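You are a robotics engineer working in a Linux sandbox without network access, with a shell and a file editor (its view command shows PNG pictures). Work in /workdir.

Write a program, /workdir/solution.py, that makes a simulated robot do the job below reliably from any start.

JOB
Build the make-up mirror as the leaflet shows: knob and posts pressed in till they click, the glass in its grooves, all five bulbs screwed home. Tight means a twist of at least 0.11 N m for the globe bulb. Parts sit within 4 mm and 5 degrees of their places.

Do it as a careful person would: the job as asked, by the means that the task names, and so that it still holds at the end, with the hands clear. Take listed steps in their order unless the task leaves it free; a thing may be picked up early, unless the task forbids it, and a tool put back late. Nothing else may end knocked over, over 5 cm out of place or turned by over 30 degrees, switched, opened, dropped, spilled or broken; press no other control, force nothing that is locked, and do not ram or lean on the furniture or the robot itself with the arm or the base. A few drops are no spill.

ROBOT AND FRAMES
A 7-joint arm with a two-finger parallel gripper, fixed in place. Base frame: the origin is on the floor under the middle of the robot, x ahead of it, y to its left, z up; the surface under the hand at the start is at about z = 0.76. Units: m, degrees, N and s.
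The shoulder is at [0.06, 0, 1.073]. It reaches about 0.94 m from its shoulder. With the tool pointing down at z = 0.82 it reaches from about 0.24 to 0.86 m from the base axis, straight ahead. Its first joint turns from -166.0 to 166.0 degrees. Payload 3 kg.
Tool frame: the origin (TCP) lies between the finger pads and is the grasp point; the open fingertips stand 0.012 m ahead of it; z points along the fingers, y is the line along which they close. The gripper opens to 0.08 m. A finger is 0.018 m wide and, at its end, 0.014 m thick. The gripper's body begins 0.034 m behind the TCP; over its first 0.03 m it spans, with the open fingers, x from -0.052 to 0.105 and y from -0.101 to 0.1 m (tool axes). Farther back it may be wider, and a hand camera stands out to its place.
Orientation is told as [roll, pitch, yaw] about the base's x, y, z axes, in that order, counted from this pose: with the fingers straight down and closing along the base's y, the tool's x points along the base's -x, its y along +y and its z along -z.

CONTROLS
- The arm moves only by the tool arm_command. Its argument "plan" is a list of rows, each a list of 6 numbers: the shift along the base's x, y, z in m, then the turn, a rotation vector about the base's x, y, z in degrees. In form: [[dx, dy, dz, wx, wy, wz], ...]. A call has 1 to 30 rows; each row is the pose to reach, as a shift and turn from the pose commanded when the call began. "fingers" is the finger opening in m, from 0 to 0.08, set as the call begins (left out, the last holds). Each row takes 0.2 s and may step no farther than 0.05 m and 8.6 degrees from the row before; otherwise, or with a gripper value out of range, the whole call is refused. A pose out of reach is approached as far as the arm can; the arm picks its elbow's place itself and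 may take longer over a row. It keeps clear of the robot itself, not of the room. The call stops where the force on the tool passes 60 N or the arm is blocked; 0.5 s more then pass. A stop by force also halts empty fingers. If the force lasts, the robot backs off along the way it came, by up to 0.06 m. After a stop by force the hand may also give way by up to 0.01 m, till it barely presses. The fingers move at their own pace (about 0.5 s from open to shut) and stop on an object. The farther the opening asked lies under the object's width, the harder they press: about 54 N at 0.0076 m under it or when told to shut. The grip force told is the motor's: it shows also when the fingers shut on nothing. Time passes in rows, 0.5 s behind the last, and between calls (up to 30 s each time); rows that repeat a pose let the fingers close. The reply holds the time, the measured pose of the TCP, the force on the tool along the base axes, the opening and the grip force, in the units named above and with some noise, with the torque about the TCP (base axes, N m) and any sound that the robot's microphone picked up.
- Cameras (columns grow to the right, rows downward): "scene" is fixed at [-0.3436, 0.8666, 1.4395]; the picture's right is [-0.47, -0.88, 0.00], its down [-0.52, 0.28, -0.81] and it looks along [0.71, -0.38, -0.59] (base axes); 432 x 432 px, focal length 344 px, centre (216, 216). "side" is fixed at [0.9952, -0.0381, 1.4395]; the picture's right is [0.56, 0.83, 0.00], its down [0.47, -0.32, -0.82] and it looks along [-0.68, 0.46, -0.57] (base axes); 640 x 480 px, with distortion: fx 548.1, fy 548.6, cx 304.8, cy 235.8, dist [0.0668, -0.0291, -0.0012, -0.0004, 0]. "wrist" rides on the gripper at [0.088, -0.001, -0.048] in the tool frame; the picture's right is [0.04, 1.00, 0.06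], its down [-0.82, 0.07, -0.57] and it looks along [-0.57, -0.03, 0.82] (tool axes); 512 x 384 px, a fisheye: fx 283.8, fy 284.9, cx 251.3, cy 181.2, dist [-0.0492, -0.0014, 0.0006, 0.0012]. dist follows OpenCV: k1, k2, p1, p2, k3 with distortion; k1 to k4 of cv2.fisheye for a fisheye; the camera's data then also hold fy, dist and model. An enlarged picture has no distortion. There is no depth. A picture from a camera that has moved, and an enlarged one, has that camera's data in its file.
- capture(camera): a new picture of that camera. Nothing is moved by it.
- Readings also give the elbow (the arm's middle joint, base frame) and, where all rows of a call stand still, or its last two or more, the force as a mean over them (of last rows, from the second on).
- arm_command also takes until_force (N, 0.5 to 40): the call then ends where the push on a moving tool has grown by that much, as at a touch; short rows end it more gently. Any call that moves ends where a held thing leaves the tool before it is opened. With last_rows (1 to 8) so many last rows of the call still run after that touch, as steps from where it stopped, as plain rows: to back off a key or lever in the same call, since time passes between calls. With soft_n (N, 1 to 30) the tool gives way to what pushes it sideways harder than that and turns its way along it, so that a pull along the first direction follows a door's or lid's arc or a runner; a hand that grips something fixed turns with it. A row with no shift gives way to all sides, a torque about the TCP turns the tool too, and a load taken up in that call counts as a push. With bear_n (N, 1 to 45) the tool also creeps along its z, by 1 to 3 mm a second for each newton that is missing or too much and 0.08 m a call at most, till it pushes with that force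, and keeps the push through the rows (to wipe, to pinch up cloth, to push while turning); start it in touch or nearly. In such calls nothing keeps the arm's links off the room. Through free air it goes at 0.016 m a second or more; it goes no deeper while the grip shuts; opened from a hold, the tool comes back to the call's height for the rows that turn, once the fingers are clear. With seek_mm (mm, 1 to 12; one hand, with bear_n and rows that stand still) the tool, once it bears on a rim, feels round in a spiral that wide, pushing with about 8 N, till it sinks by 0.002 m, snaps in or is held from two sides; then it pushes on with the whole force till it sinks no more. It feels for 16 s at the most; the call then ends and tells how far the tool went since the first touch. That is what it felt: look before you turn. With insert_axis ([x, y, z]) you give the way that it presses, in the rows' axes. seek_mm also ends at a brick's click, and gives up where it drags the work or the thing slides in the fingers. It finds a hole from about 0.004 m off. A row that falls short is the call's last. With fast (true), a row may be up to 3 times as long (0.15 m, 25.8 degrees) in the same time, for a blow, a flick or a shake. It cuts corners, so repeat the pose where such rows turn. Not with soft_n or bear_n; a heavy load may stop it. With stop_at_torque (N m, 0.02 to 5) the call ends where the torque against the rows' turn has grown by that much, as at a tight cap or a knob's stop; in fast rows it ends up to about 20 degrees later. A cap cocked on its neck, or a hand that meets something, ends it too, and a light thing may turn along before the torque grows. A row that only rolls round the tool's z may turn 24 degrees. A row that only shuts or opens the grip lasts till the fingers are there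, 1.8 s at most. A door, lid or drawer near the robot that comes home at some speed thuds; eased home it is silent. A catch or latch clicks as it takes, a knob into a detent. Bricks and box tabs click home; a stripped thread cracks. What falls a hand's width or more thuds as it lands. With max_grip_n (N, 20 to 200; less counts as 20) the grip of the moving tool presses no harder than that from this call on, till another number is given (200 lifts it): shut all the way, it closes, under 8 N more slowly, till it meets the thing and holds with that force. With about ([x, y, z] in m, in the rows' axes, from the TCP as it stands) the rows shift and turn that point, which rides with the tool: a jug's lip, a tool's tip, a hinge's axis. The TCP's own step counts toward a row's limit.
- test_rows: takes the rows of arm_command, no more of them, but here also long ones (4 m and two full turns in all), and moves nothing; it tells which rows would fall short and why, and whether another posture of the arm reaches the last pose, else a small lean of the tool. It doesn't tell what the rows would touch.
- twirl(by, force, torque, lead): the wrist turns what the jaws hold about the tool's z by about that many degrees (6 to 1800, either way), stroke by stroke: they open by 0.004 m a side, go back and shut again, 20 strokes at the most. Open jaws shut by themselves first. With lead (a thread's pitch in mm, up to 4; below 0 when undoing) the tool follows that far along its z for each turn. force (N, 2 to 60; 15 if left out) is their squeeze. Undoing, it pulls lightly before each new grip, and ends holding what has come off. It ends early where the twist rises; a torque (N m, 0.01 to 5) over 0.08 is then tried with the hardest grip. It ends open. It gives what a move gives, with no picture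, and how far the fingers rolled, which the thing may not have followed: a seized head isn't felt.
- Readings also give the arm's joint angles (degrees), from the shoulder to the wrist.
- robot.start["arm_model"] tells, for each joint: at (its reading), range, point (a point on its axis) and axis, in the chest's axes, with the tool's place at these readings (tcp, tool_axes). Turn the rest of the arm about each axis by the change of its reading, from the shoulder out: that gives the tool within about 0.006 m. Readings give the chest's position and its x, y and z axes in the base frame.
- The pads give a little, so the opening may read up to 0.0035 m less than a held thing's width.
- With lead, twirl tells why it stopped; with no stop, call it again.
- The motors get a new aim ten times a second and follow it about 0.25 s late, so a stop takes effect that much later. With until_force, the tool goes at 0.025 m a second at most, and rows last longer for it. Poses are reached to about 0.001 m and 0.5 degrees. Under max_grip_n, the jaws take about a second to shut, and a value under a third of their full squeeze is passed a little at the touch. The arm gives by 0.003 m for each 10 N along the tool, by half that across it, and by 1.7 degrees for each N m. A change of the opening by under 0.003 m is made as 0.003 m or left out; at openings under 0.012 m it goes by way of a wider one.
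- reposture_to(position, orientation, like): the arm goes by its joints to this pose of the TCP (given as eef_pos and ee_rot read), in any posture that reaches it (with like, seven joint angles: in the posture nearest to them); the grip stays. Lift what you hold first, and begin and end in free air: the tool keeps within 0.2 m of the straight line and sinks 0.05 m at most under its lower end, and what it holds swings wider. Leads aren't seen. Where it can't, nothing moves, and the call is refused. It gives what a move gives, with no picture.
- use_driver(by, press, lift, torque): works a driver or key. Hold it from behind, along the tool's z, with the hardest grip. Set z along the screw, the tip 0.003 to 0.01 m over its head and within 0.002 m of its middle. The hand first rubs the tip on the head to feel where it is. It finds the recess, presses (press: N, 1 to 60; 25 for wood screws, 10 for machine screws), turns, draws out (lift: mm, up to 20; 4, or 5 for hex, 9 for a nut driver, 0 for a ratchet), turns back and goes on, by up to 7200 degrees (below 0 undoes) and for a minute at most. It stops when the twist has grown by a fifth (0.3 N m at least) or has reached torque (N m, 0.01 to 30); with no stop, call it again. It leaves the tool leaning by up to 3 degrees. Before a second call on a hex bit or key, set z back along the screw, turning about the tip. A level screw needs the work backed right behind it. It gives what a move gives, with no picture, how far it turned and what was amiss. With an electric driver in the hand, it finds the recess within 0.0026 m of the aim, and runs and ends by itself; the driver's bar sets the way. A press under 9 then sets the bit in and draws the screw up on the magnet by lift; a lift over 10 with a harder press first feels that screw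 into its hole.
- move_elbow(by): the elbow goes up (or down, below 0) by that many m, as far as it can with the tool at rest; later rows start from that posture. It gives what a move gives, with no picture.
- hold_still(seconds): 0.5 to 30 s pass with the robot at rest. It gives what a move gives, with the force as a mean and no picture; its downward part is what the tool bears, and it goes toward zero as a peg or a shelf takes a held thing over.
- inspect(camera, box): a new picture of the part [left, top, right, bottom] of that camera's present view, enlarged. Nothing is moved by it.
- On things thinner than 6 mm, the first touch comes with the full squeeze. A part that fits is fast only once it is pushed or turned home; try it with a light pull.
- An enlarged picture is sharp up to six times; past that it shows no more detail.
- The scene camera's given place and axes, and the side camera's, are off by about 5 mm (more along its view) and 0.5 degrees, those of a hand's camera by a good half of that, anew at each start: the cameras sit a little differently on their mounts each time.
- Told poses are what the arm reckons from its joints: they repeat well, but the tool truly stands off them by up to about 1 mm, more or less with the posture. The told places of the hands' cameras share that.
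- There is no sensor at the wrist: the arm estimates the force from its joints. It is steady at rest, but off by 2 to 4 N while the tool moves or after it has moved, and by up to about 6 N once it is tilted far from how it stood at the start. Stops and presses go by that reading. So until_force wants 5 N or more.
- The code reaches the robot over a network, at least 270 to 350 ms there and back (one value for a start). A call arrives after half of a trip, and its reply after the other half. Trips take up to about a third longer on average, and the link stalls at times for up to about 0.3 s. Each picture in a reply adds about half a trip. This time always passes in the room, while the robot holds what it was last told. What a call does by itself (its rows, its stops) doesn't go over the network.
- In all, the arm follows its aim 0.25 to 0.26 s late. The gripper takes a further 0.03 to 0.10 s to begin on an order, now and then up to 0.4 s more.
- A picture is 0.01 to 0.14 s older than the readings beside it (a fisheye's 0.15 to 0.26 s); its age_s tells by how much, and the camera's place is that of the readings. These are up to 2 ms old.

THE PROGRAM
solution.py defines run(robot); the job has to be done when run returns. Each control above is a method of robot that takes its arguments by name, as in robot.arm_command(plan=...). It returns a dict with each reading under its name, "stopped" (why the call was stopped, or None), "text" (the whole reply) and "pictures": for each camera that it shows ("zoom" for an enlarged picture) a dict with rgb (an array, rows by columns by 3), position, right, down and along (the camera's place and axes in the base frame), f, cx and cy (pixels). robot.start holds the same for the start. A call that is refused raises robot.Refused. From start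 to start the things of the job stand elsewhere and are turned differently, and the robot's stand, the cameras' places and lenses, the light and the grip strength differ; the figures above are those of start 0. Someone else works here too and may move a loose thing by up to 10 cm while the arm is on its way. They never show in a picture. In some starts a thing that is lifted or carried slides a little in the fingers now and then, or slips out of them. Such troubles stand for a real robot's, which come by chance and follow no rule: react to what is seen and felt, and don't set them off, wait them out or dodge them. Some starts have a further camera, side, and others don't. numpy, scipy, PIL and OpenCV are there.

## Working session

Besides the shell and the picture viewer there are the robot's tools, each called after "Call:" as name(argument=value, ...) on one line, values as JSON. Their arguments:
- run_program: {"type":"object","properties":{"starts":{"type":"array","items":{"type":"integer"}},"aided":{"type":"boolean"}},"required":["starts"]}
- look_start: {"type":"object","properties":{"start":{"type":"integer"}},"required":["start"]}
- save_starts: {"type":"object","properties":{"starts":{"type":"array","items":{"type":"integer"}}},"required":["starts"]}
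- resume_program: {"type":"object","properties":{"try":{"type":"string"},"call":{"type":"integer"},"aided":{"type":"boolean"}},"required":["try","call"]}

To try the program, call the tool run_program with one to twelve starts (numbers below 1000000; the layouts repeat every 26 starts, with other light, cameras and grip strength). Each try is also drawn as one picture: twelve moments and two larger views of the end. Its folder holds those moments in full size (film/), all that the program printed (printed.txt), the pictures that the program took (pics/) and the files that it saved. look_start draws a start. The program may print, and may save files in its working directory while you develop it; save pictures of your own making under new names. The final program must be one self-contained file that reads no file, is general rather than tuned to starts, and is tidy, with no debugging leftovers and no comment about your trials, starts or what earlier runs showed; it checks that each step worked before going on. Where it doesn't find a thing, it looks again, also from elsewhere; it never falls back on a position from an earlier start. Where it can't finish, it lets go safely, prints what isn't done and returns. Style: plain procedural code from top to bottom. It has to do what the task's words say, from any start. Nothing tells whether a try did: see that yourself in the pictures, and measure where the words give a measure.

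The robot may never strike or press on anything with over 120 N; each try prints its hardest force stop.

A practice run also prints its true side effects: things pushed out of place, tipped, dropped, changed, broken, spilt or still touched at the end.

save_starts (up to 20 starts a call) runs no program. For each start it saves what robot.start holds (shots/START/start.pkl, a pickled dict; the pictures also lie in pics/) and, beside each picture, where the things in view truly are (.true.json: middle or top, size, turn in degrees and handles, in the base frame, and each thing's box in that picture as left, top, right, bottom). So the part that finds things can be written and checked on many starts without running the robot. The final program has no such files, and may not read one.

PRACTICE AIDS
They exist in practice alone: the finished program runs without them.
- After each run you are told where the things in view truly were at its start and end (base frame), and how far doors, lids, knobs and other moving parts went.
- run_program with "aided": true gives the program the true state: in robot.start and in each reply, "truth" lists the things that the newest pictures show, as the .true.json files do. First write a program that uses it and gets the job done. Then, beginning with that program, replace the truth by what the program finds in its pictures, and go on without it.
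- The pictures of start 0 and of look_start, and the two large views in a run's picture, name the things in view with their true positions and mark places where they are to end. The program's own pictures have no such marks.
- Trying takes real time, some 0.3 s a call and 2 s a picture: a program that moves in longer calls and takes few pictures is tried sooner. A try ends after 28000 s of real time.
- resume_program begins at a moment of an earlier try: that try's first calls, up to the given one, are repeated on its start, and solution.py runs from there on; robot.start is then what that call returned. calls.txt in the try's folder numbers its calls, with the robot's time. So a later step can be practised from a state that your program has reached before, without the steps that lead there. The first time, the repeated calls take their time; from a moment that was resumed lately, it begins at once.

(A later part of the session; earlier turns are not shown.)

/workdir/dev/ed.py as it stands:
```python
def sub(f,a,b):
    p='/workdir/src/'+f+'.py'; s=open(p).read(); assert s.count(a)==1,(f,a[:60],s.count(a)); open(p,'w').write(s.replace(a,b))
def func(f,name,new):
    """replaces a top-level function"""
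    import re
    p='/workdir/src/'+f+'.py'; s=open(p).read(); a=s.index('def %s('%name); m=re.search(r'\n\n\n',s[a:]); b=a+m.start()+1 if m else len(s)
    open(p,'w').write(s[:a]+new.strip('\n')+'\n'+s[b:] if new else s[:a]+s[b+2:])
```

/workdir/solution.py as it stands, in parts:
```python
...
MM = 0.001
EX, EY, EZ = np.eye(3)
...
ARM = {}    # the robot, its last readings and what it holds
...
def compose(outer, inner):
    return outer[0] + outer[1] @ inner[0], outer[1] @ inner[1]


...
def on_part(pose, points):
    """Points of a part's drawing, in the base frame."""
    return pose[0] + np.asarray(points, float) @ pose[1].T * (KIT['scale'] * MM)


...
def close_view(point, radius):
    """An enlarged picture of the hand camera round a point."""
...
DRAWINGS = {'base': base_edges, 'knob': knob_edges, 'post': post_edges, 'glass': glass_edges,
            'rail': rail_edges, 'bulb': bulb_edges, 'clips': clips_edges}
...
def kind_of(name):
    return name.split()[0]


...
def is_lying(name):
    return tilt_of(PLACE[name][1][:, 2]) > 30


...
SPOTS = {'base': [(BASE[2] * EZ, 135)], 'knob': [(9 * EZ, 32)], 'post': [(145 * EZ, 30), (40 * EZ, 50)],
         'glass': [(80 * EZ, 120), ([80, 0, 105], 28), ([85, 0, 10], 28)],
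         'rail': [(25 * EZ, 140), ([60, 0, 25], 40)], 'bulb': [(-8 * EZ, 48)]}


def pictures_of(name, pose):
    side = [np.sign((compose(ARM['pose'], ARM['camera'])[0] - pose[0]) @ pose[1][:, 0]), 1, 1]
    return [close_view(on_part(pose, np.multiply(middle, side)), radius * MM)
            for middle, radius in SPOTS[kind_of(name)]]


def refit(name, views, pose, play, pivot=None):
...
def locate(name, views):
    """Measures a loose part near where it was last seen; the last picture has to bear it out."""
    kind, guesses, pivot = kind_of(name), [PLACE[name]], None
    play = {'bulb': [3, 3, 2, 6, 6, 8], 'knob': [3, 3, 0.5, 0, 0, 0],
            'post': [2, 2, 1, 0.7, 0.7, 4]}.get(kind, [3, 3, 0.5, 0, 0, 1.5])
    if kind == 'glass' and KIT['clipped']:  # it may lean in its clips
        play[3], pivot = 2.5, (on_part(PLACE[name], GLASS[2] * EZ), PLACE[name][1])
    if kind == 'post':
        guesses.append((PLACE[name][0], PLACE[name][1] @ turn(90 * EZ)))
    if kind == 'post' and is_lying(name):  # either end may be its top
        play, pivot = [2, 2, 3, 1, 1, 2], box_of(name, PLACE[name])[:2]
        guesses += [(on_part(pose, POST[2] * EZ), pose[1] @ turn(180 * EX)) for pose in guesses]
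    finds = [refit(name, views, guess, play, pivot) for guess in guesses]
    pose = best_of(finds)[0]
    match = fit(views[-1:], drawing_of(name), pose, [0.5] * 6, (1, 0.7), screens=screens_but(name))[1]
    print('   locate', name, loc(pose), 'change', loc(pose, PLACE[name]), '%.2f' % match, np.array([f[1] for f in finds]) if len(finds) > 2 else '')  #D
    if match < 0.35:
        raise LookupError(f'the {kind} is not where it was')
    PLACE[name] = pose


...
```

```bash
cd /workdir && cat src/d_parts.py src/e_fit.py src/f_move.py
```

```text
# ------------------------------------------------------------------ drawings of the parts
# A drawing lists the edges that show from an eye's place: rows of a point and a direction.

BOARD = np.array([387.5, 151.0, 6.0])      # half length, half width, height
BASE = np.array([122.7, 51.0, 28.7])
POST = np.array([9.5, 11.45, 155.0])
GLASS = np.array([84.85, 1.9, 120.0])
RAIL = np.array([130.2, 19.86, 21.3])
KNOB = np.array([12.3, 12.3, 18.3])
HOLES = np.array([[-89.7, 20.9, BASE[2]], [89.7, 20.9, BASE[2]]])
SHAFT = np.array([0, -30.1, BASE[2] + 11.45])
SOCKETS = np.array([[56.56 * k, 0, 36.2] for k in range(-2, 3)])
GLOBE = 16.95                              # its radius; a bulb is drawn round its middle
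THREAD, PITCH = 5.9, 2.6                   # how far a bulb sinks as it is screwed in, and in one turn
SEATS = {'knob': [[*SHAFT[:2], BASE[2]]], 'post': HOLES - 20.7 * EZ, 'glass': [HOLES.mean(0)],
         'rail': [[0, 20.9, 151.9]], 'bulb': SOCKETS + [0, 20.9, 151.9 + 30.5]}  # on the base
POCKETS = np.array([[-175, 81, 0], [175, 81, 0]])  # on the board, for the posts
HOLDERS = ([([x, y, 7.2], [15, 15, 7.2]) for x, y in ((180, 0), (255, 0), (331, 0), (255, 81), (331, 81))]
           + [(pocket + 6 * EZ, [19, 21, 6]) for pocket in POCKETS]
           + [([x, -38, 11], [7.5, 12.5, 11]) for x in (-331, -218)])  # on the board: middle, half sizes
CLIPS = np.array([-274.3, -38, 0])         # the middle between the two that are for the glass


def line(start, end, spacing):
    start, way = np.array(start, float), np.subtract(end, start)
    count = max(2, round(length(way) / spacing))
    shares = (np.arange(count)[:, None] + 0.5) / count
    return np.hstack([start + shares * way, np.tile(unit(way), (count, 1))])


def rectangle(middle, half_x, half_y, spacing, inset=0.5):
    sides = [(half_y * EY, (half_x - inset) * EX), (half_x * EX, (half_y - inset) * EY)]
    return np.vstack([line(middle + sign * out - along, middle + sign * out + along, spacing)
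                      for out, along in sides for sign in (-1, 1)])


def ring(middle, radius, count, axis=EZ):
    first = unit(np.cross(axis, [0.6, 0.8, 0.013]))
    angles = np.arange(count)[:, None] * 2 * np.pi / count
    out = np.cos(angles) * first + np.sin(angles) * np.cross(axis, first)
    return np.hstack([middle + radius * out, np.cross(axis, out)])


def ball(eye, middle, radius, count):
    share = min(radius / length(eye - middle), 0.9)
    return ring(middle + (eye - middle) * share ** 2, radius * np.sqrt(1 - share ** 2), count,
                unit(eye - middle))


def drum(eye, foot, foot_radius, height, top_radius, count):
    """The outline of an upright cylinder or cone."""
    side, top = unit(np.cross(EZ, eye - foot + 1e-6)), foot + height * EZ
    edges = [line(foot + sign * foot_radius * side, top + sign * top_radius * side, 1.5)
             for sign in (-1, 1)]
    for middle, radius, end in ((foot, foot_radius, -1), (top, top_radius, 1)):
        rim = ring(middle, radius, count)
        near = ((rim[:, :3] - middle) * (eye - rim[:, :3])).sum(1) > 0
        edges.append(rim[near != (end * (eye - middle)[2] > 0)])
    return np.vstack(edges)


def block(eye, size, rounding, spacing):
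    """The outline of a block with rounded edges."""
    edges = rectangle(0 * EZ, size[0] - rounding, size[1] - rounding, spacing, 3)
    out = np.abs(edges[:, [4, 3, 5]]) * np.sign(edges[:, :3])
    near = ((eye - edges[:, :3]) * out).sum(1) > rounding
    edges[:, 2] = np.where(near, rounding, size[2] - rounding)
    grazed = unit(np.cross(edges[:, 3:], edges[:, :3] - eye))
    edges[:, :3] += rounding * grazed * np.sign((grazed * out).sum(1, keepdims=True))
    return edges


def board_edges(eye):
    return rectangle(-1.3 * EZ, *BOARD[:2], 8, 25)


def base_edges(eye):
    holes = [rectangle(hole - deep * EZ, 10.88 - less, 12.8 - less, 2)
             for hole in HOLES for deep, less in ((0, 0), (1.33, 1.14))]
    return np.vstack([block(eye, BASE, 3.5, 4), *holes, ring(SHAFT, 1.9, 8),
                      ring(SHAFT - 1.13 * EZ, 2.8, 12)])


def clips_edges(eye):
    return np.vstack([rectangle(middle, 7.05, 4.7, 1.5, 1)
                      for middle in grid([-56.55, 56.55], [-7.65, 7.65], [22]).reshape(-1, 3)])


def knob_edges(eye):
    body = drum(eye, 0 * EZ, 12.1, 16.2, 12.1, 40)
    from_above = eye[2] > 1.7 * length(eye[:2])
    return np.vstack([ring(KNOB[2] * EZ, 10.85, 40), body[from_above | (body[:, 2] < 16)]])


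def post_edges(eye):
    half_x, half_y, top = POST
    edges = [rectangle(np.array([0, sign * 7.14, top - deep]), half_x - less, 4.31 - less, 1.5)
             for sign in (-1, 1) for deep, less in ((0, 1.6), (2.63, 0))]
    for x, y in grid([-half_x, half_x], [-half_y, -2.83, 2.83, half_y]).reshape(-1, 2):
        if (eye[0] - x) * x > 0 or (abs(y) == half_y and (eye[1] - y) * y > 0):
            edges.append(line([x, y, 24], [x, y, top - 3], 6))
    return np.vstack(edges)


def post_end(eye, height, less=0.0):
    """The edges round one end of a post that lie on the eye's side."""
    rim = np.vstack([rectangle(np.array([0, sign * 7.14, height]), POST[0] - less, 4.31 - less, 0.7, 1)
                     for sign in (-1, 1)])
    outer = np.sign(rim[:, :2]) * (np.abs(rim[:, :2]) > POST[:2] - less - 0.1)
    return rim[outer @ eye[:2] > 20]


def held_post_edges(eye):
    return np.vstack([post_edges(eye), post_end(eye, 0)])


def fallen_post_edges(eye):
    sides = post_edges(eye)
    return np.vstack([sides[sides[:, 5] > 0.9], post_end(eye, 0), post_end(eye, POST[2] - 2.63),
                      post_end(eye, POST[2], 1.6)])


def moved_edges(drawing, pose, eye):
    edges = drawing((eye - pose[0]) @ pose[1])
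    return np.hstack([pose[0] + edges[:, :3] @ pose[1].T, edges[:, 3:] @ pose[1].T])


def glass_edges(eye):
    half_x, half_y, top = GLASS
    near_x, near_y = np.sign(eye[:2]) * GLASS[:2]
    if abs(eye[1]) < 10 and length(eye) < 400:  # edge on: its three corners, and both sides of its bevels
        edges = [line([x * 0.998, -1.2, z], [x * 0.998, 1.2, z], 0.15)
                 for x, z in ((near_x, 0.2), (near_x, top - 0.2), (-near_x, top - 0.2))]
        for y, less in ((-1.83, 0.3), (-1.5, 0), (1.5, 0), (1.83, 0.3)):
            corner = [near_x * (1 - less / half_x), y, top - less]
            edges += [line([-near_x, y, corner[2]], corner, 6), line([corner[0], y, 0], corner, 6)]
        return np.vstack(edges)
    edges = [rectangle(top * EZ, half_x, half_y, 4), line([-half_x, near_y, 0], [half_x, near_y, 0], 6)]
    for x, y in grid([-half_x, half_x], [-half_y, half_y]).reshape(-1, 2):
        if (eye[0] - x) * x > 0 or y == near_y:
            edges.append(line([x, y, 0], [x, y, top], 4))
    return np.vstack(edges)


def rail_edges(eye):
    edges = [block(eye, RAIL, 2.9, 4)]
    for socket in SOCKETS:
        steep = unit(eye - socket)[2]
        if steep > 0.25:
            edges += [ring(socket - deep * EZ, radius, 20)
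                      for deep, radius in ((0, 10.83), (0, 7.6), (1.05, 6.74))]
        if steep < 0.6:
            edges.append(drum(eye, socket - 14.9 * EZ, 10.83, 14.9, 10.83, 20))
    return np.vstack(edges)


def globe_edges(eye):
    return ball(eye, 0 * EZ, GLOBE - 0.1, 60)


def bulb_edges(eye):
    globe, tip, rim = globe_edges(eye), ball(eye, -32.2 * EZ, 6.07, 32), ring(-24.8 * EZ, 9.0, 48)
    neck, cap = drum(eye, -24.8 * EZ, 9.0, 10.5, 9.96, 4), drum(eye, -33 * EZ, 6.0, 8, 6.0, 4)
    side, slope = unit(np.cross(EZ, eye)), (eye[2] + 24.8) / length(eye[:2])
    bare = cap[:, 2] < -24.8 - 6.7 * slope
    clear = (rim[:, :2] @ eye[:2] > 0) | ((slope < -0.05) & (np.abs(rim[:, :3] @ side) > 6.6))
    stem = np.vstack([neck[neck[:, 5] > 0.5], rim[clear], cap[bare & (cap[:, 5] > 0.5)], tip[tip[:, 2] < -32.2]])
    way = unit(stem[:, :3] - eye)
    behind = (np.linalg.norm(np.cross(way, eye), axis=1) < GLOBE + 0.3) & (stem[:, :3] @ eye < 0)
    covered = (np.abs(globe[:, :3] @ side) < 10) & (globe[:, 2] < -11)
    return np.vstack([globe[~covered], stem[~behind]])


DRAWINGS = {'base': base_edges, 'knob': knob_edges, 'post': post_edges, 'glass': glass_edges,
            'rail': rail_edges, 'bulb': bulb_edges, 'clips': clips_edges}
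SIZES = {'base': BASE, 'knob': KNOB, 'post': POST, 'glass': GLASS, 'rail': RAIL}


def kind_of(name):
    return name.split()[0]


def box_of(name, pose):
    """A part as a box: middle, axes and half sizes."""
    if kind_of(name) == 'bulb':
        return on_part(pose, -11 * EZ), pose[1], np.array([13, 13, 27]) * MM
    half = SIZES[kind_of(name)] * [1, 1, 0.5]
    return on_part(pose, half[2] * EZ), pose[1], half * KIT['scale'] * MM


def seat_at(point):
    return on_part(PLACE['base'], point), PLACE['base'][1]


def vacant(kind):
    """The seats for a kind of part that are still empty, as points of the base's drawing."""
    return [point for point in np.array(SEATS[kind])
            if not any(np.allclose(point, taken) for taken in KIT['fitted'].values())]


def next_step():
    return next((kind for kind in SEATS if vacant(kind)), None)


def note_fitted(name, point):
    PLACE[name], KIT['fitted'][name] = seat_at(point), point


def loose_parts(kind=''):
    return [name for name in PARTS if name.startswith(kind) and name in PLACE and name not in KIT['fitted']]


def is_lying(name):
    return tilt_of(PLACE[name][1][:, 2]) > 30


def drawing_of(name):
    if kind_of(name) == 'post' and (is_lying(name) or name == ARM['held']):
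        return fallen_post_edges if is_lying(name) else held_post_edges
    return DRAWINGS[kind_of(name)]


def screens_but(*names):
    return [box_of(name, pose) for name, pose in PLACE.items()
            if name not in ('board', ARM['held'], *names)]


def box_skin(middle, half, spacing=4):
    points = grid(*(np.linspace(-h, h, int(2 * h / spacing) + 2) for h in half)).reshape(-1, 3)
    return middle + points[(np.abs(points) == half)[:, :2].any(1) | (points[:, 2] == half[2])]


def round_skin(middle, heights, radii):
    return np.vstack([ring(middle + z * EZ, np.interp(z, heights, radii), 20)[:, :3]
                      for z in np.linspace(heights[0], heights[-1], 2 + int(np.ptp(heights) / 3))])


@functools.cache
def skin_of(kind):
    """Points all over a part's surface."""
    if kind == 'board':
        return np.vstack([rectangle(-EZ, *BOARD[:2], 6)[:, :3], *(box_skin(*holder) for holder in HOLDERS)])
    if kind == 'bulb':
        return round_skin(0 * EZ, [-38, -26, -25, -14, -9, -3, 3, 9, 14, 17],
                          [6, 6, 9, 10, 14.4, 16.8, 16.8, 14.4, 9.6, 3])
    if kind == 'knob':
        return round_skin(0 * EZ, [0, KNOB[2]], KNOB[:2])
    half = SIZES[kind] * [1, 1, 0.5]
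    skin = [box_skin(half[2] * EZ, half, 5 if kind == 'rail' else 7)]
    if kind == 'rail':
        skin += [round_skin(socket, [-6, 0], [11, 11]) for socket in SOCKETS]
    return np.vstack(skin)
# ------------------------------------------------------------------ fitting drawings to pictures

def edges_in(view, drawing, pose, screens):
    edges = drawing((eye_of(view)[0] - pose[0]) @ pose[1] / (KIT['scale'] * MM))
    points, ways = on_part(pose, edges[:, :3]), edges[:, 3:] @ pose[1].T
    seen = in_sight(view, points, screens)
    return points[seen], ways[seen]


def search_edges(view, points, ways, reach):
    """Looks across each edge, reach mm to either side, for the nearest clear one in the picture.

    Gives the directions of the search, the offsets found and a pixel's size in mm, and how
    clear each find is, from 0 to 1.
    """
    sides = unit(np.cross(ways, points - eye_of(view)[0]))
    pixels = project(view, points)
    along = unit(project(view, points + 0.1 * MM * ways) - pixels)
    across = along[:, ::-1] * [-1, 1]
    gain = ((project(view, points + MM * sides) - pixels) * across).sum(1)
    span = np.maximum(reach * np.abs(gain), 2.0)
    count = int(min(50, np.ceil(2 * np.median(span))))
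    shares = np.linspace(-1, 1, 2 * count + 1)
    spots = pixels[:, None] + (shares * span[:, None])[..., None] * across[:, None]
    stride = np.maximum(0.8, span / count)[:, None]
    step = sum(sign * sample(view['tone'], spots + (stride * (sign * across + k * along))[:, None],
                             cv2.INTER_CUBIC) for sign in (-1, 1) for k in (-2, 0, 2))
    step = np.linalg.norm(step, axis=2) / 3
    before, here, after = step[:, :-2], step[:, 1:-1], step[:, 2:]
    merit = ((here >= before) & (here > after)) * here / (here + 1) * np.exp(-shares[1:-1] ** 2)
    best = np.arange(len(points)), merit.argmax(1)
    finer = 0.5 * (before - after)[best] / np.minimum((before + after - 2 * here)[best], -1e-6)
    offsets = (shares[1:-1][best[1]] + np.clip(finer, -1, 1) / count) * span / gain
    return sides, offsets, 1 / np.abs(gain), (merit[best] > 0) * np.clip((here[best] - 0.25) / 0.6, 0, 1)


def fit(views, drawing, pose, play, reaches=(3, 2, 1.5, 1, 0.7, 0.5), pivot=None, screens=(),
        calibrate=False):
    """Moves a drawing onto its edges in the pictures. Gives its pose and the share that matches.

    play tells how far it may shift (mm) and turn (degrees) along the pivot's axes. With
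    calibrate, the kit's size and the error of the camera's mount are found as well.
    """
    centre, axes = pivot or (pose[0], LEVEL)
    play = np.r_[play, calibrate * np.array([0.03, 3, 3, 3, 0.3, 0.3, 0.3])] + 1e-9
    moved = np.r_[np.zeros(7), calibrate * ARM['mount']] / play
    match = 0.0
    for reach in reaches:
        rows = []
        for view in views:
            points, ways = edges_in(view, drawing, pose, screens)
            if len(points) < 8:
                continue
            sides, offsets, grain, clear = search_edges(view, points, ways, reach)
            eye, eye_axes = eye_of(view)
            rows.append(np.c_[sides @ axes, np.radians(np.cross(points - centre, sides)) @ axes / MM,
                              (sides * (points - pose[0])).sum(1) / MM, -sides @ eye_axes,
                              -np.radians(np.cross(points - eye, sides)) @ eye_axes / MM,
                              offsets, grain, clear])
        if not rows:
            return pose, 0.0
        rows = np.vstack(rows)
        effect, (offsets, grain, clear) = rows[:, :13] * play, rows[:, 13:].T
        change = np.zeros(13)
        for _ in range(6):
            miss = (effect @ change - offsets) / (0.3 * np.maximum(reach, 1.5 * grain))
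            weighted = effect.T * clear / (1 + miss ** 2) / (0.25 + grain ** 2)
            change = np.linalg.solve(weighted @ effect + np.eye(13), weighted @ offsets - moved)
        match = np.mean(clear * np.exp(-((effect @ change - offsets) / (0.3 + 0.6 * grain)) ** 2))
        moved += change
        change *= play
        spin = turn(axes @ change[3:6])
        pose = centre + spin @ (pose[0] - centre) + axes @ change[:3] * MM, spin @ pose[1]
        centre = centre + axes @ change[:3] * MM
        KIT['scale'] *= 1 + change[6]
        ARM['mount'] = ARM['mount'] + change[7:]
    return pose, float(match)


def best_of(finds):
    return max(finds, key=lambda found: found[1])


def ranked(views, drawing, finds, screens):
    """The finds by how many edges match beyond chance, so that none wins by hiding its edges."""
    counts = [sum(len(edges_in(view, drawing, pose, screens)[0]) for view in views) for pose, _ in finds]
    return [finds[k] for k in np.argsort([(0.35 - found[1]) * count for found, count in zip(finds, counts)])]
# ------------------------------------------------------------------ keeping clear

# The arm as balls, in mm: how far behind the TCP or the wrist, how far aside, and the radius.
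WRIST = [(120, 49), (150, 49), (185, 54), (220, 56), (260, 58)]
FOREARM = [(0, -10, 64), (0, 40, 62), (0, 90, 64), (70, 80, 58), (130, 35, 88), (210, 10, 80), (290, 0, 85)]


def obstacles(*skipped):
    skins = [on_part(pose, skin_of(kind_of(name))) for name, pose in PLACE.items()
             if name not in (ARM['held'], *skipped)]
    return cKDTree(np.vstack([KIT['room'], *skins]))


def box_gaps(points, middles, halves):
    """For each box, the distance to the nearest point; below zero where one lies inside."""
    if not len(points):
        return np.full(len(middles), np.inf)
    over = np.abs(points[:, None] - middles) - halves
    return (np.linalg.norm(np.maximum(over, 0), axis=2) + np.minimum(over.max(2), 0)).min(0)


def beside_board(points):
    """How far points lie outside the board's outline, in mm."""
    local = (points - PLACE['board'][0]) @ PLACE['board'][1] / (KIT['scale'] * MM)
    return (np.abs(local[..., :2]) - BOARD[:2]).max(-1)


def height_of(points):
    """How high points are over the board, or over the table beside it, in mm."""
    return (points[..., 2] - PLACE['board'][0][2]) / MM + BOARD[2] * (beside_board(points) > 4)


def leeway(poses, widths, around, laden=False):
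    """For each tool pose the room that is left, in mm; a joint near its limit counts alike."""
    angles, slack = postures(poses)
    joints, spins, tcp, tool = linkage(angles)
    balls = [(tcp - back * MM * tool[:, :, 2], radius) for back, radius in WRIST]
    balls += [(joints[:, 5] + (aside * spins[:, 5] - back * spins[:, 4]) * MM, radius)
              for back, aside, radius in FOREARM]
    room = np.min([around.query(middle, distance_upper_bound=0.15)[0] / MM - radius
                   for middle, radius in balls], axis=0)
    room = np.minimum(room, np.minimum(2 * slack - 6, 30))
    for index in np.flatnonzero(room > 0):
        position, axes = poses[index]
        middles, halves = hand_blocks(np.broadcast_to(widths, len(poses))[index]).swapaxes(0, 1)
        spare = np.where(np.arange(len(middles)) < 6, 0, 4)
        lowest = height_of(position + middles @ axes.T * MM) - halves @ np.abs(axes[2])
        points = (around.data - position) @ axes / MM
        points = points[(np.abs(points - [30, 0, -64]) < [120, 133, 106]).all(1)]
        by_fingers = points[(np.abs(points[:, 0]) < 40) & (np.abs(points[:, 1]) < 80)]
        gaps = np.r_[box_gaps(by_fingers, middles[:6], halves[:6]),
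                     box_gaps(points[points[:, 2] < -5], middles[6:], halves[6:])]
        gaps -= np.clip(gaps / 2, 0, spare)
        room[index] = min(room[index], gaps.min(), 3 * (lowest - 2 * spare - 0.7).min())
        if laden:
            middle, box_axes, half = box_of(ARM['held'], compose(poses[index], ARM['grip']))
            gap = box_gaps((around.data - middle) @ box_axes, [0], [half])[0] / MM
            room[index] = min(room[index], gap, height_of(middle) - half @ np.abs(box_axes[2]) / MM)
    return room


def roomiest(routes, around, ends):
    """The first of some routes that leaves all the room wanted, or else the best, and the share
    of that room that it leaves. Less is wanted near the ends, given with their own room."""
    best = None, -np.inf
    for stops in routes:
        poses = [pose for leg in zip(stops, stops[1:]) for pose in path(*leg, 0.015, eased=False)]
        wanted = np.array([min(25, *(room - 1 + 0.1 * length(pose[0] - end[0]) / MM for end, room in ends))
                           for pose in poses])
        least = np.minimum(wanted, min(4, *(room - 1 for _, room in ends))) - 2
        shares = (leeway(poses, ARM['width'], around, bool(ARM['held'])) - least) / (wanted - least)
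        best = best_of([best, (stops, shares.min())])
        if best[1] > 0.8:
            break
    return best


def way_up(pose, height, around, ends):
    """The stops from a pose up to a height: straight up, or first aside where something overhangs."""
    rise = height - pose[0][2]
    if rise < 0.01:
        return [pose]
    starts = [[pose]] + [[pose, shifted(pose, far * turn(yaw * EZ)[:, 0] + min(up, rise) * EZ)]
                         for far, up in ((0.025, 0.04), (0.05, 0.04), (0.07, 0.01)) for yaw in range(0, 360, 30)]
    routes = ([*stops, within_reach((np.r_[stops[-1][0][:2], height], pose[1]))] for stops in starts)
    return roomiest(routes, around, ends)[0]


def routes_to(goal, around, ends):
    start = ARM['aim']
    if length((goal[0] - start[0])[:2]) < 0.12:
        yield [start, goal]
    for height in PLACE['board'][0][2] + np.arange(0.2, 0.45, 0.06):
        yield way_up(start, height, around, ends) + way_up(goal, height, around, ends)[::-1]


def travel(goal):
    """Goes to a pose in free air, straight or over the things in between."""
    around, ends = obstacles(), [ARM['aim'], goal]
    ends = list(zip(ends, leeway(ends, ARM['width'], around, bool(ARM['held']))))
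    stops, share = roomiest(routes_to(goal, around, ends), around, ends)
    if share < 0.8 or len(stops) > 4: print('   travel: share %.2f ends %.1f %.1f, %d stops' % (share, ends[0][1], ends[1][1], len(stops)))  #D
    if share < 0:
        raise RuntimeError('there is no clear way')
    for stop in stops[1:]:
        if not glide(stop):
            raise RuntimeError(f"the arm did not get there ({ARM['stopped'] or 'out of reach'})")
        raise_elbow()


def go_and_see(name, points, axes, distance):
    """Brings the camera to where it sees these points of a part, with the tool's axes and the
    distance as near to the given ones as it can."""
    points = np.reshape(points, (-1, 3))
    middle, screens = points.mean(0), screens_but(name)
    upright = turn(swing(axes[:, 2], -EZ)) @ axes
    outward = turn(20 * np.cross(-EZ, unit(middle - ARM['shoulder'])))
    poses, costs = [], []
    for number, gaze in enumerate([[0, -32, 0], [0, -16, 0], *([aside, -30, 0] for aside in (15, -15, 38, -38))]):
        for yaw, farther in grid(range(-180, 180, 20), [0, 0.05, 0.1, 0.17]).reshape(-1, 2):
            sight, turned = ARM['camera'][0] + (distance + farther) * turn(gaze)[:, 2], turn(yaw * EZ)
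            for rank, tool in enumerate((turned @ axes, turned @ upright, outward @ turned @ upright)):
                poses.append((middle - tool @ sight, tool))
                hidden = 1 - in_sight(view_from(poses[-1]), points, screens).mean()
                costs.append(abs(yaw) / 40 + farther * 25 + (number > 0) * 0.4 + rank * 0.7 + 8 * hidden)
    around = obstacles()
    for batch in np.array_split(np.argsort(costs), 18):
        for index, room in zip(batch, leeway([poses[k] for k in batch], ARM['width'], around,
                                             bool(ARM['held']))):
            if room > 15:
                return travel(poses[index])
    raise RuntimeError(f'there is no place to see the {name} from')
```

```bash
cd /workdir && cat dev/ed.py dev/build.py dev/full.py dev/rec.py && cat tmp/t40.py
```

```text
def sub(f,a,b):
    p='/workdir/src/'+f+'.py'; s=open(p).read(); assert s.count(a)==1,(f,a[:60],s.count(a)); open(p,'w').write(s.replace(a,b))
def func(f,name,new):
    """replaces a top-level function"""
    import re
    p='/workdir/src/'+f+'.py'; s=open(p).read(); a=s.index('def %s('%name); m=re.search(r'\n\n\n',s[a:]); b=a+m.start()+1 if m else len(s)
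    open(p,'w').write(s[:a]+new.strip('\n')+'\n'+s[b:] if new else s[:a]+s[b+2:])
import sys,glob,re
src='\n\n'.join(open(f).read() for f in sorted(glob.glob('/workdir/src/*.py')))
if __name__=='__main__':
    a=sys.argv[1:]
    if '--final' in a:
        a.remove('--final'); src=''.join(l for l in src.splitlines(True) if not l.rstrip().endswith('#D'))
    for f in a: src+='\n\n'+open(f).read()
    open('/workdir/solution.py','w').write(src)
    compile(src,'solution.py','exec')
_run = run
_print = print
_LOG = open('dev.txt', 'w')
def print(*a, **k):
    _print(*a, **k, file=_LOG, flush=True)
    if str(a[0]).startswith(('Trouble', 'Not done', 'The mirror', 'While')): _print(*a, **k)
def run(robot):
    robot = Rec(robot)
    try: _run(robot)
    finally:
        robot.save(); checkpoint('end')
# ---- dev recorder
import pickle as _pk, time as _time
class Rec:
    def __init__(s, robot):
        s.r = robot; s.start = robot.start; s.Refused = robot.Refused; s.log = []; s.t0=_time.time()
    def __getattr__(s, name):
        def call(**kw):
            try: out = getattr(s.r, name)(**kw)
            except s.Refused as e:
                s.log.append((name, kw, {'refused': str(e)})); raise
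            o = dict(out)
            if o.get('pictures'):
                o['pictures'] = {k: dict(p, rgb=cv2.imencode('.png', p['rgb'])[1]) for k, p in o['pictures'].items()}
            s.log.append((name, kw, o))
            return out
        return call
    def save(s):
        _pk.dump((s.start, s.log), open('log.pkl', 'wb'))
np.set_printoptions(precision=2, suppress=True, linewidth=200)
def loc(pose, ref=None):
    l = compose(inverse(ref or PLACE['base']), pose)
    return '(%.1f %.1f %.1f | %.1f %.1f %.1f)' % (*(l[0] * 1000 / KIT['scale']), *swing(EZ, l[1][:, 2])[:2], heading(levelled(l)[1][:, 0]))
def checkpoint(tag):
    r = ARM['robot']
    if r is None: return
    st = dict(ARM={k: v for k, v in ARM.items() if k != 'robot'}, KIT=dict(KIT), PLACE=dict(PLACE))
    st['ARM']['lens'] = dict(ARM['lens'], rgb=np.zeros((384, 512, 0), np.uint8), tone=None)
    n = sum('refused' not in o for _, _, o in r.log) + globals().get('CALL0', 0)
    _pk.dump(st, open('ck_%d.pkl' % n, 'wb'))
    t = [o['time_s'] for _, _, o in r.log if 'time_s' in o]
    print('== %s: call %d, t %.0f, real %.0f' % (tag, n, t[-1] if t else 0, _time.time() - r.t0))
SHOWN = [0]
def show(name, views, found, drawing):
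    if not isinstance(ARM['robot'], Rec): return
    ims = []
    for v in views[-3:]:
        im = np.ascontiguousarray(v['rgb'][..., ::-1])
        P, _ = edges_in(v, drawing, found[0], screens_but(name))
        for u in project(v, P): cv2.circle(im, tuple(int(x) for x in u * 16), 14, (0, 255, 0), -1, cv2.LINE_AA, 4)
        ims.append(cv2.resize(im, (512, 512))[::-1, ::-1])
    SHOWN[0] += 1
    cv2.imwrite('f%03d_%s_%02d.jpg' % (SHOWN[0], name.replace(' ', ''), found[1] * 100), np.hstack(ims))
def snap_shot(tag):
    if not globals().get('SNAP'): return
    p = compose(ARM['pose'], ARM['grip'])
    v = close_view(p[0], 0.05)
    SHOWN[0] += 1
    cv2.imwrite('f%03d_%s.jpg' % (SHOWN[0], tag), v['rgb'][::-1, ::-1, ::-1])
def resume(robot, blob):
    import base64, zlib
    st = _pk.loads(zlib.decompress(base64.b64decode(blob)))
    ARM.update(st['ARM'], robot=robot); KIT.update(st['KIT']); PLACE.update(st['PLACE']); KIT.setdefault('failed', [])
    if 'eef_pos' in robot.start: print('resumed; pose off', (np.array(robot.start['eef_pos']) - ARM['pose'][0]) * 1000)

def vs_truth(name, pose):
    r = ARM['robot']
    T = [t for _, _, o in getattr(r, 'log', [])[-3:] for t in (o.get('truth') or []) if t['name'].endswith(kind_of(name)) and 'centre' in t]
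    if not T: return ''
    c = on_part(pose, {'base': 20.1, 'knob': 9.2, 'post': 77.5, 'glass': 60, 'rail': 18.1, 'bulb': -10.5}[kind_of(name)] * EZ)
    t = min(T[::-1], key=lambda t: length(t['centre'] - c))
    return 'truth-est %s tilt %d/%.0f' % (np.round((t['centre'] - c) * 1000, 1), t['tilt'], tilt_of(pose[1][:, 2]))
def truth_now(*names, cam='scene'):
    T = ARM['robot'].capture(camera=cam).get('truth') or []
    return ' '.join('%s%s y%d t%d' % (t['name'].split()[-1], (np.array(t['centre']) * 1000).astype(int), t['yaw'], t['tilt']) for t in T if t['name'].split()[-1] in names)
def spin_truth():
    T=ARM['robot'].log[-1][2].get('truth') or []
    r=[t for t in T if t['name'].endswith('rail')]; b=[t for t in T if t['name'].endswith('bulb')]
    if not (r and b): return ''
    b=min(b,key=lambda t:length(t['centre']-ARM['pose'][0]))
    return 'rail %d rel %d off %s'%(r[0]['yaw'],wrapped(b['yaw']-r[0]['yaw']),np.round((b['centre']-ARM['pose'][0])*1000))
class Enough(BaseException): pass
def drop(shift=(0,0,0), tip=(0,0,0)):
    """dev: lets the held part fall, after a shift (mm) and a tip (deg) in the base's axes"""
    B=PLACE['base'][1]; glide((ARM['aim'][0]+B@shift*MM, turn(B@tip)@ARM['aim'][1]),.02)
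    follow([ARM['aim']]+[shifted(ARM['aim'],.03*EZ)]*6,fingers=.08); set_fingers(0); get_clear(); checkpoint('dropped')
def until(count):
    global make_fast
    inner=make_fast
    def make_fast(name):
        inner(name)
        if len(KIT['fast'])>count: raise Enough
    try: keep_building()
    except Enough: pass
import pickle,glob,numpy as np,sys
for r in sorted(sum((glob.glob('/workdir/runs/%s_*'%a) for a in sys.argv[1:]),[])):
    st,log=pickle.load(open(r+'/log.pkl','rb')); log=[l for l in log if 'refused' not in l[2]]
    known=[]; out=[]; tcp=np.array(st['eef_pos']); near=[]
    for i,(n,k,o) in enumerate([(0,0,st)]+log):
        if 'eef_pos' in o: tcp=np.array(o['eef_pos']); near.append(tcp)
        if 'left the tool' in str(o.get('stopped')): out.append('SLIP@%d'%i)
        for t in o.get('truth') or []:
            if 'centre' not in t: continue
            c=np.array(t['centre']); same=[q for q in known if q[0]==t['name']]
            if any(np.linalg.norm(q[1]-c)<.012 for q in same): continue
            lim={'globe bulb':5,'grooved post':2}.get(t['name'],1)
            if len(same)>=lim and min(np.linalg.norm(c-p) for p in near[-12:])>.1 and c[2]<.86 and t['name'].split()[-1] in('bulb','post','glass','rail','knob','base','board'):
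                out.append('%s@%d d%.0f'%(t['name'].split()[-1],i,1000*min(np.linalg.norm(q[1]-c) for q in same)))
            known.append((t['name'],c))
    print(r.split('/')[-1],out[:6],flush=True)
```

```bash
cd /workdir && python - <<'E'
exec(open('dev/ed.py').read())
func('h_hand','pictures_of','''
def pictures_of(name, pose):
    side = [np.sign((compose(ARM['pose'], ARM['camera'])[0] - pose[0]) @ pose[1][:, 0]), 1, 1]
    spots = SPOTS['fallen post' if is_fallen_post(name) else kind_of(name)]
    return [close_view(on_part(pose, np.multiply(middle, side)), radius * MM) for middle, radius in spots]
''')
sub('h_hand',"""'bulb': [(-8 * EZ, 48)]}""","""'bulb': [(-8 * EZ, 48)],
         'fallen post': [(145 * EZ, 30), (10 * EZ, 30)]}""")
func('d_parts','drawing_of','''
def is_fallen_post(name):
    return kind_of(name) == 'post' and is_lying(name)


def drawing_of(name):
    if is_fallen_post(name):
        return fallen_post_edges
    return held_post_edges if kind_of(name) == 'post' and name == ARM['held'] else DRAWINGS[kind_of(name)]
''')
sub('h_hand',"    if kind == 'post' and is_lying(name):  # either","    if is_fallen_post(name):  # either")
sub('h_hand',"    if kind == 'post' and is_lying(name):\n","    if is_fallen_post(name):\n")
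sub('j_steps',"    if kind == 'post' and is_lying(name):\n","    if is_fallen_post(name):\n")
E
python dev/build.py dev/rec.py dev/full.py && python -m pyflakes solution.py 2>&1 | head; df -h /workdir | tail -1; du -sh runs
```

```text
python3.13: No module named pyflakes
/dev/vda        252G  7.9G   74G  10% /
6.5G	runs
```

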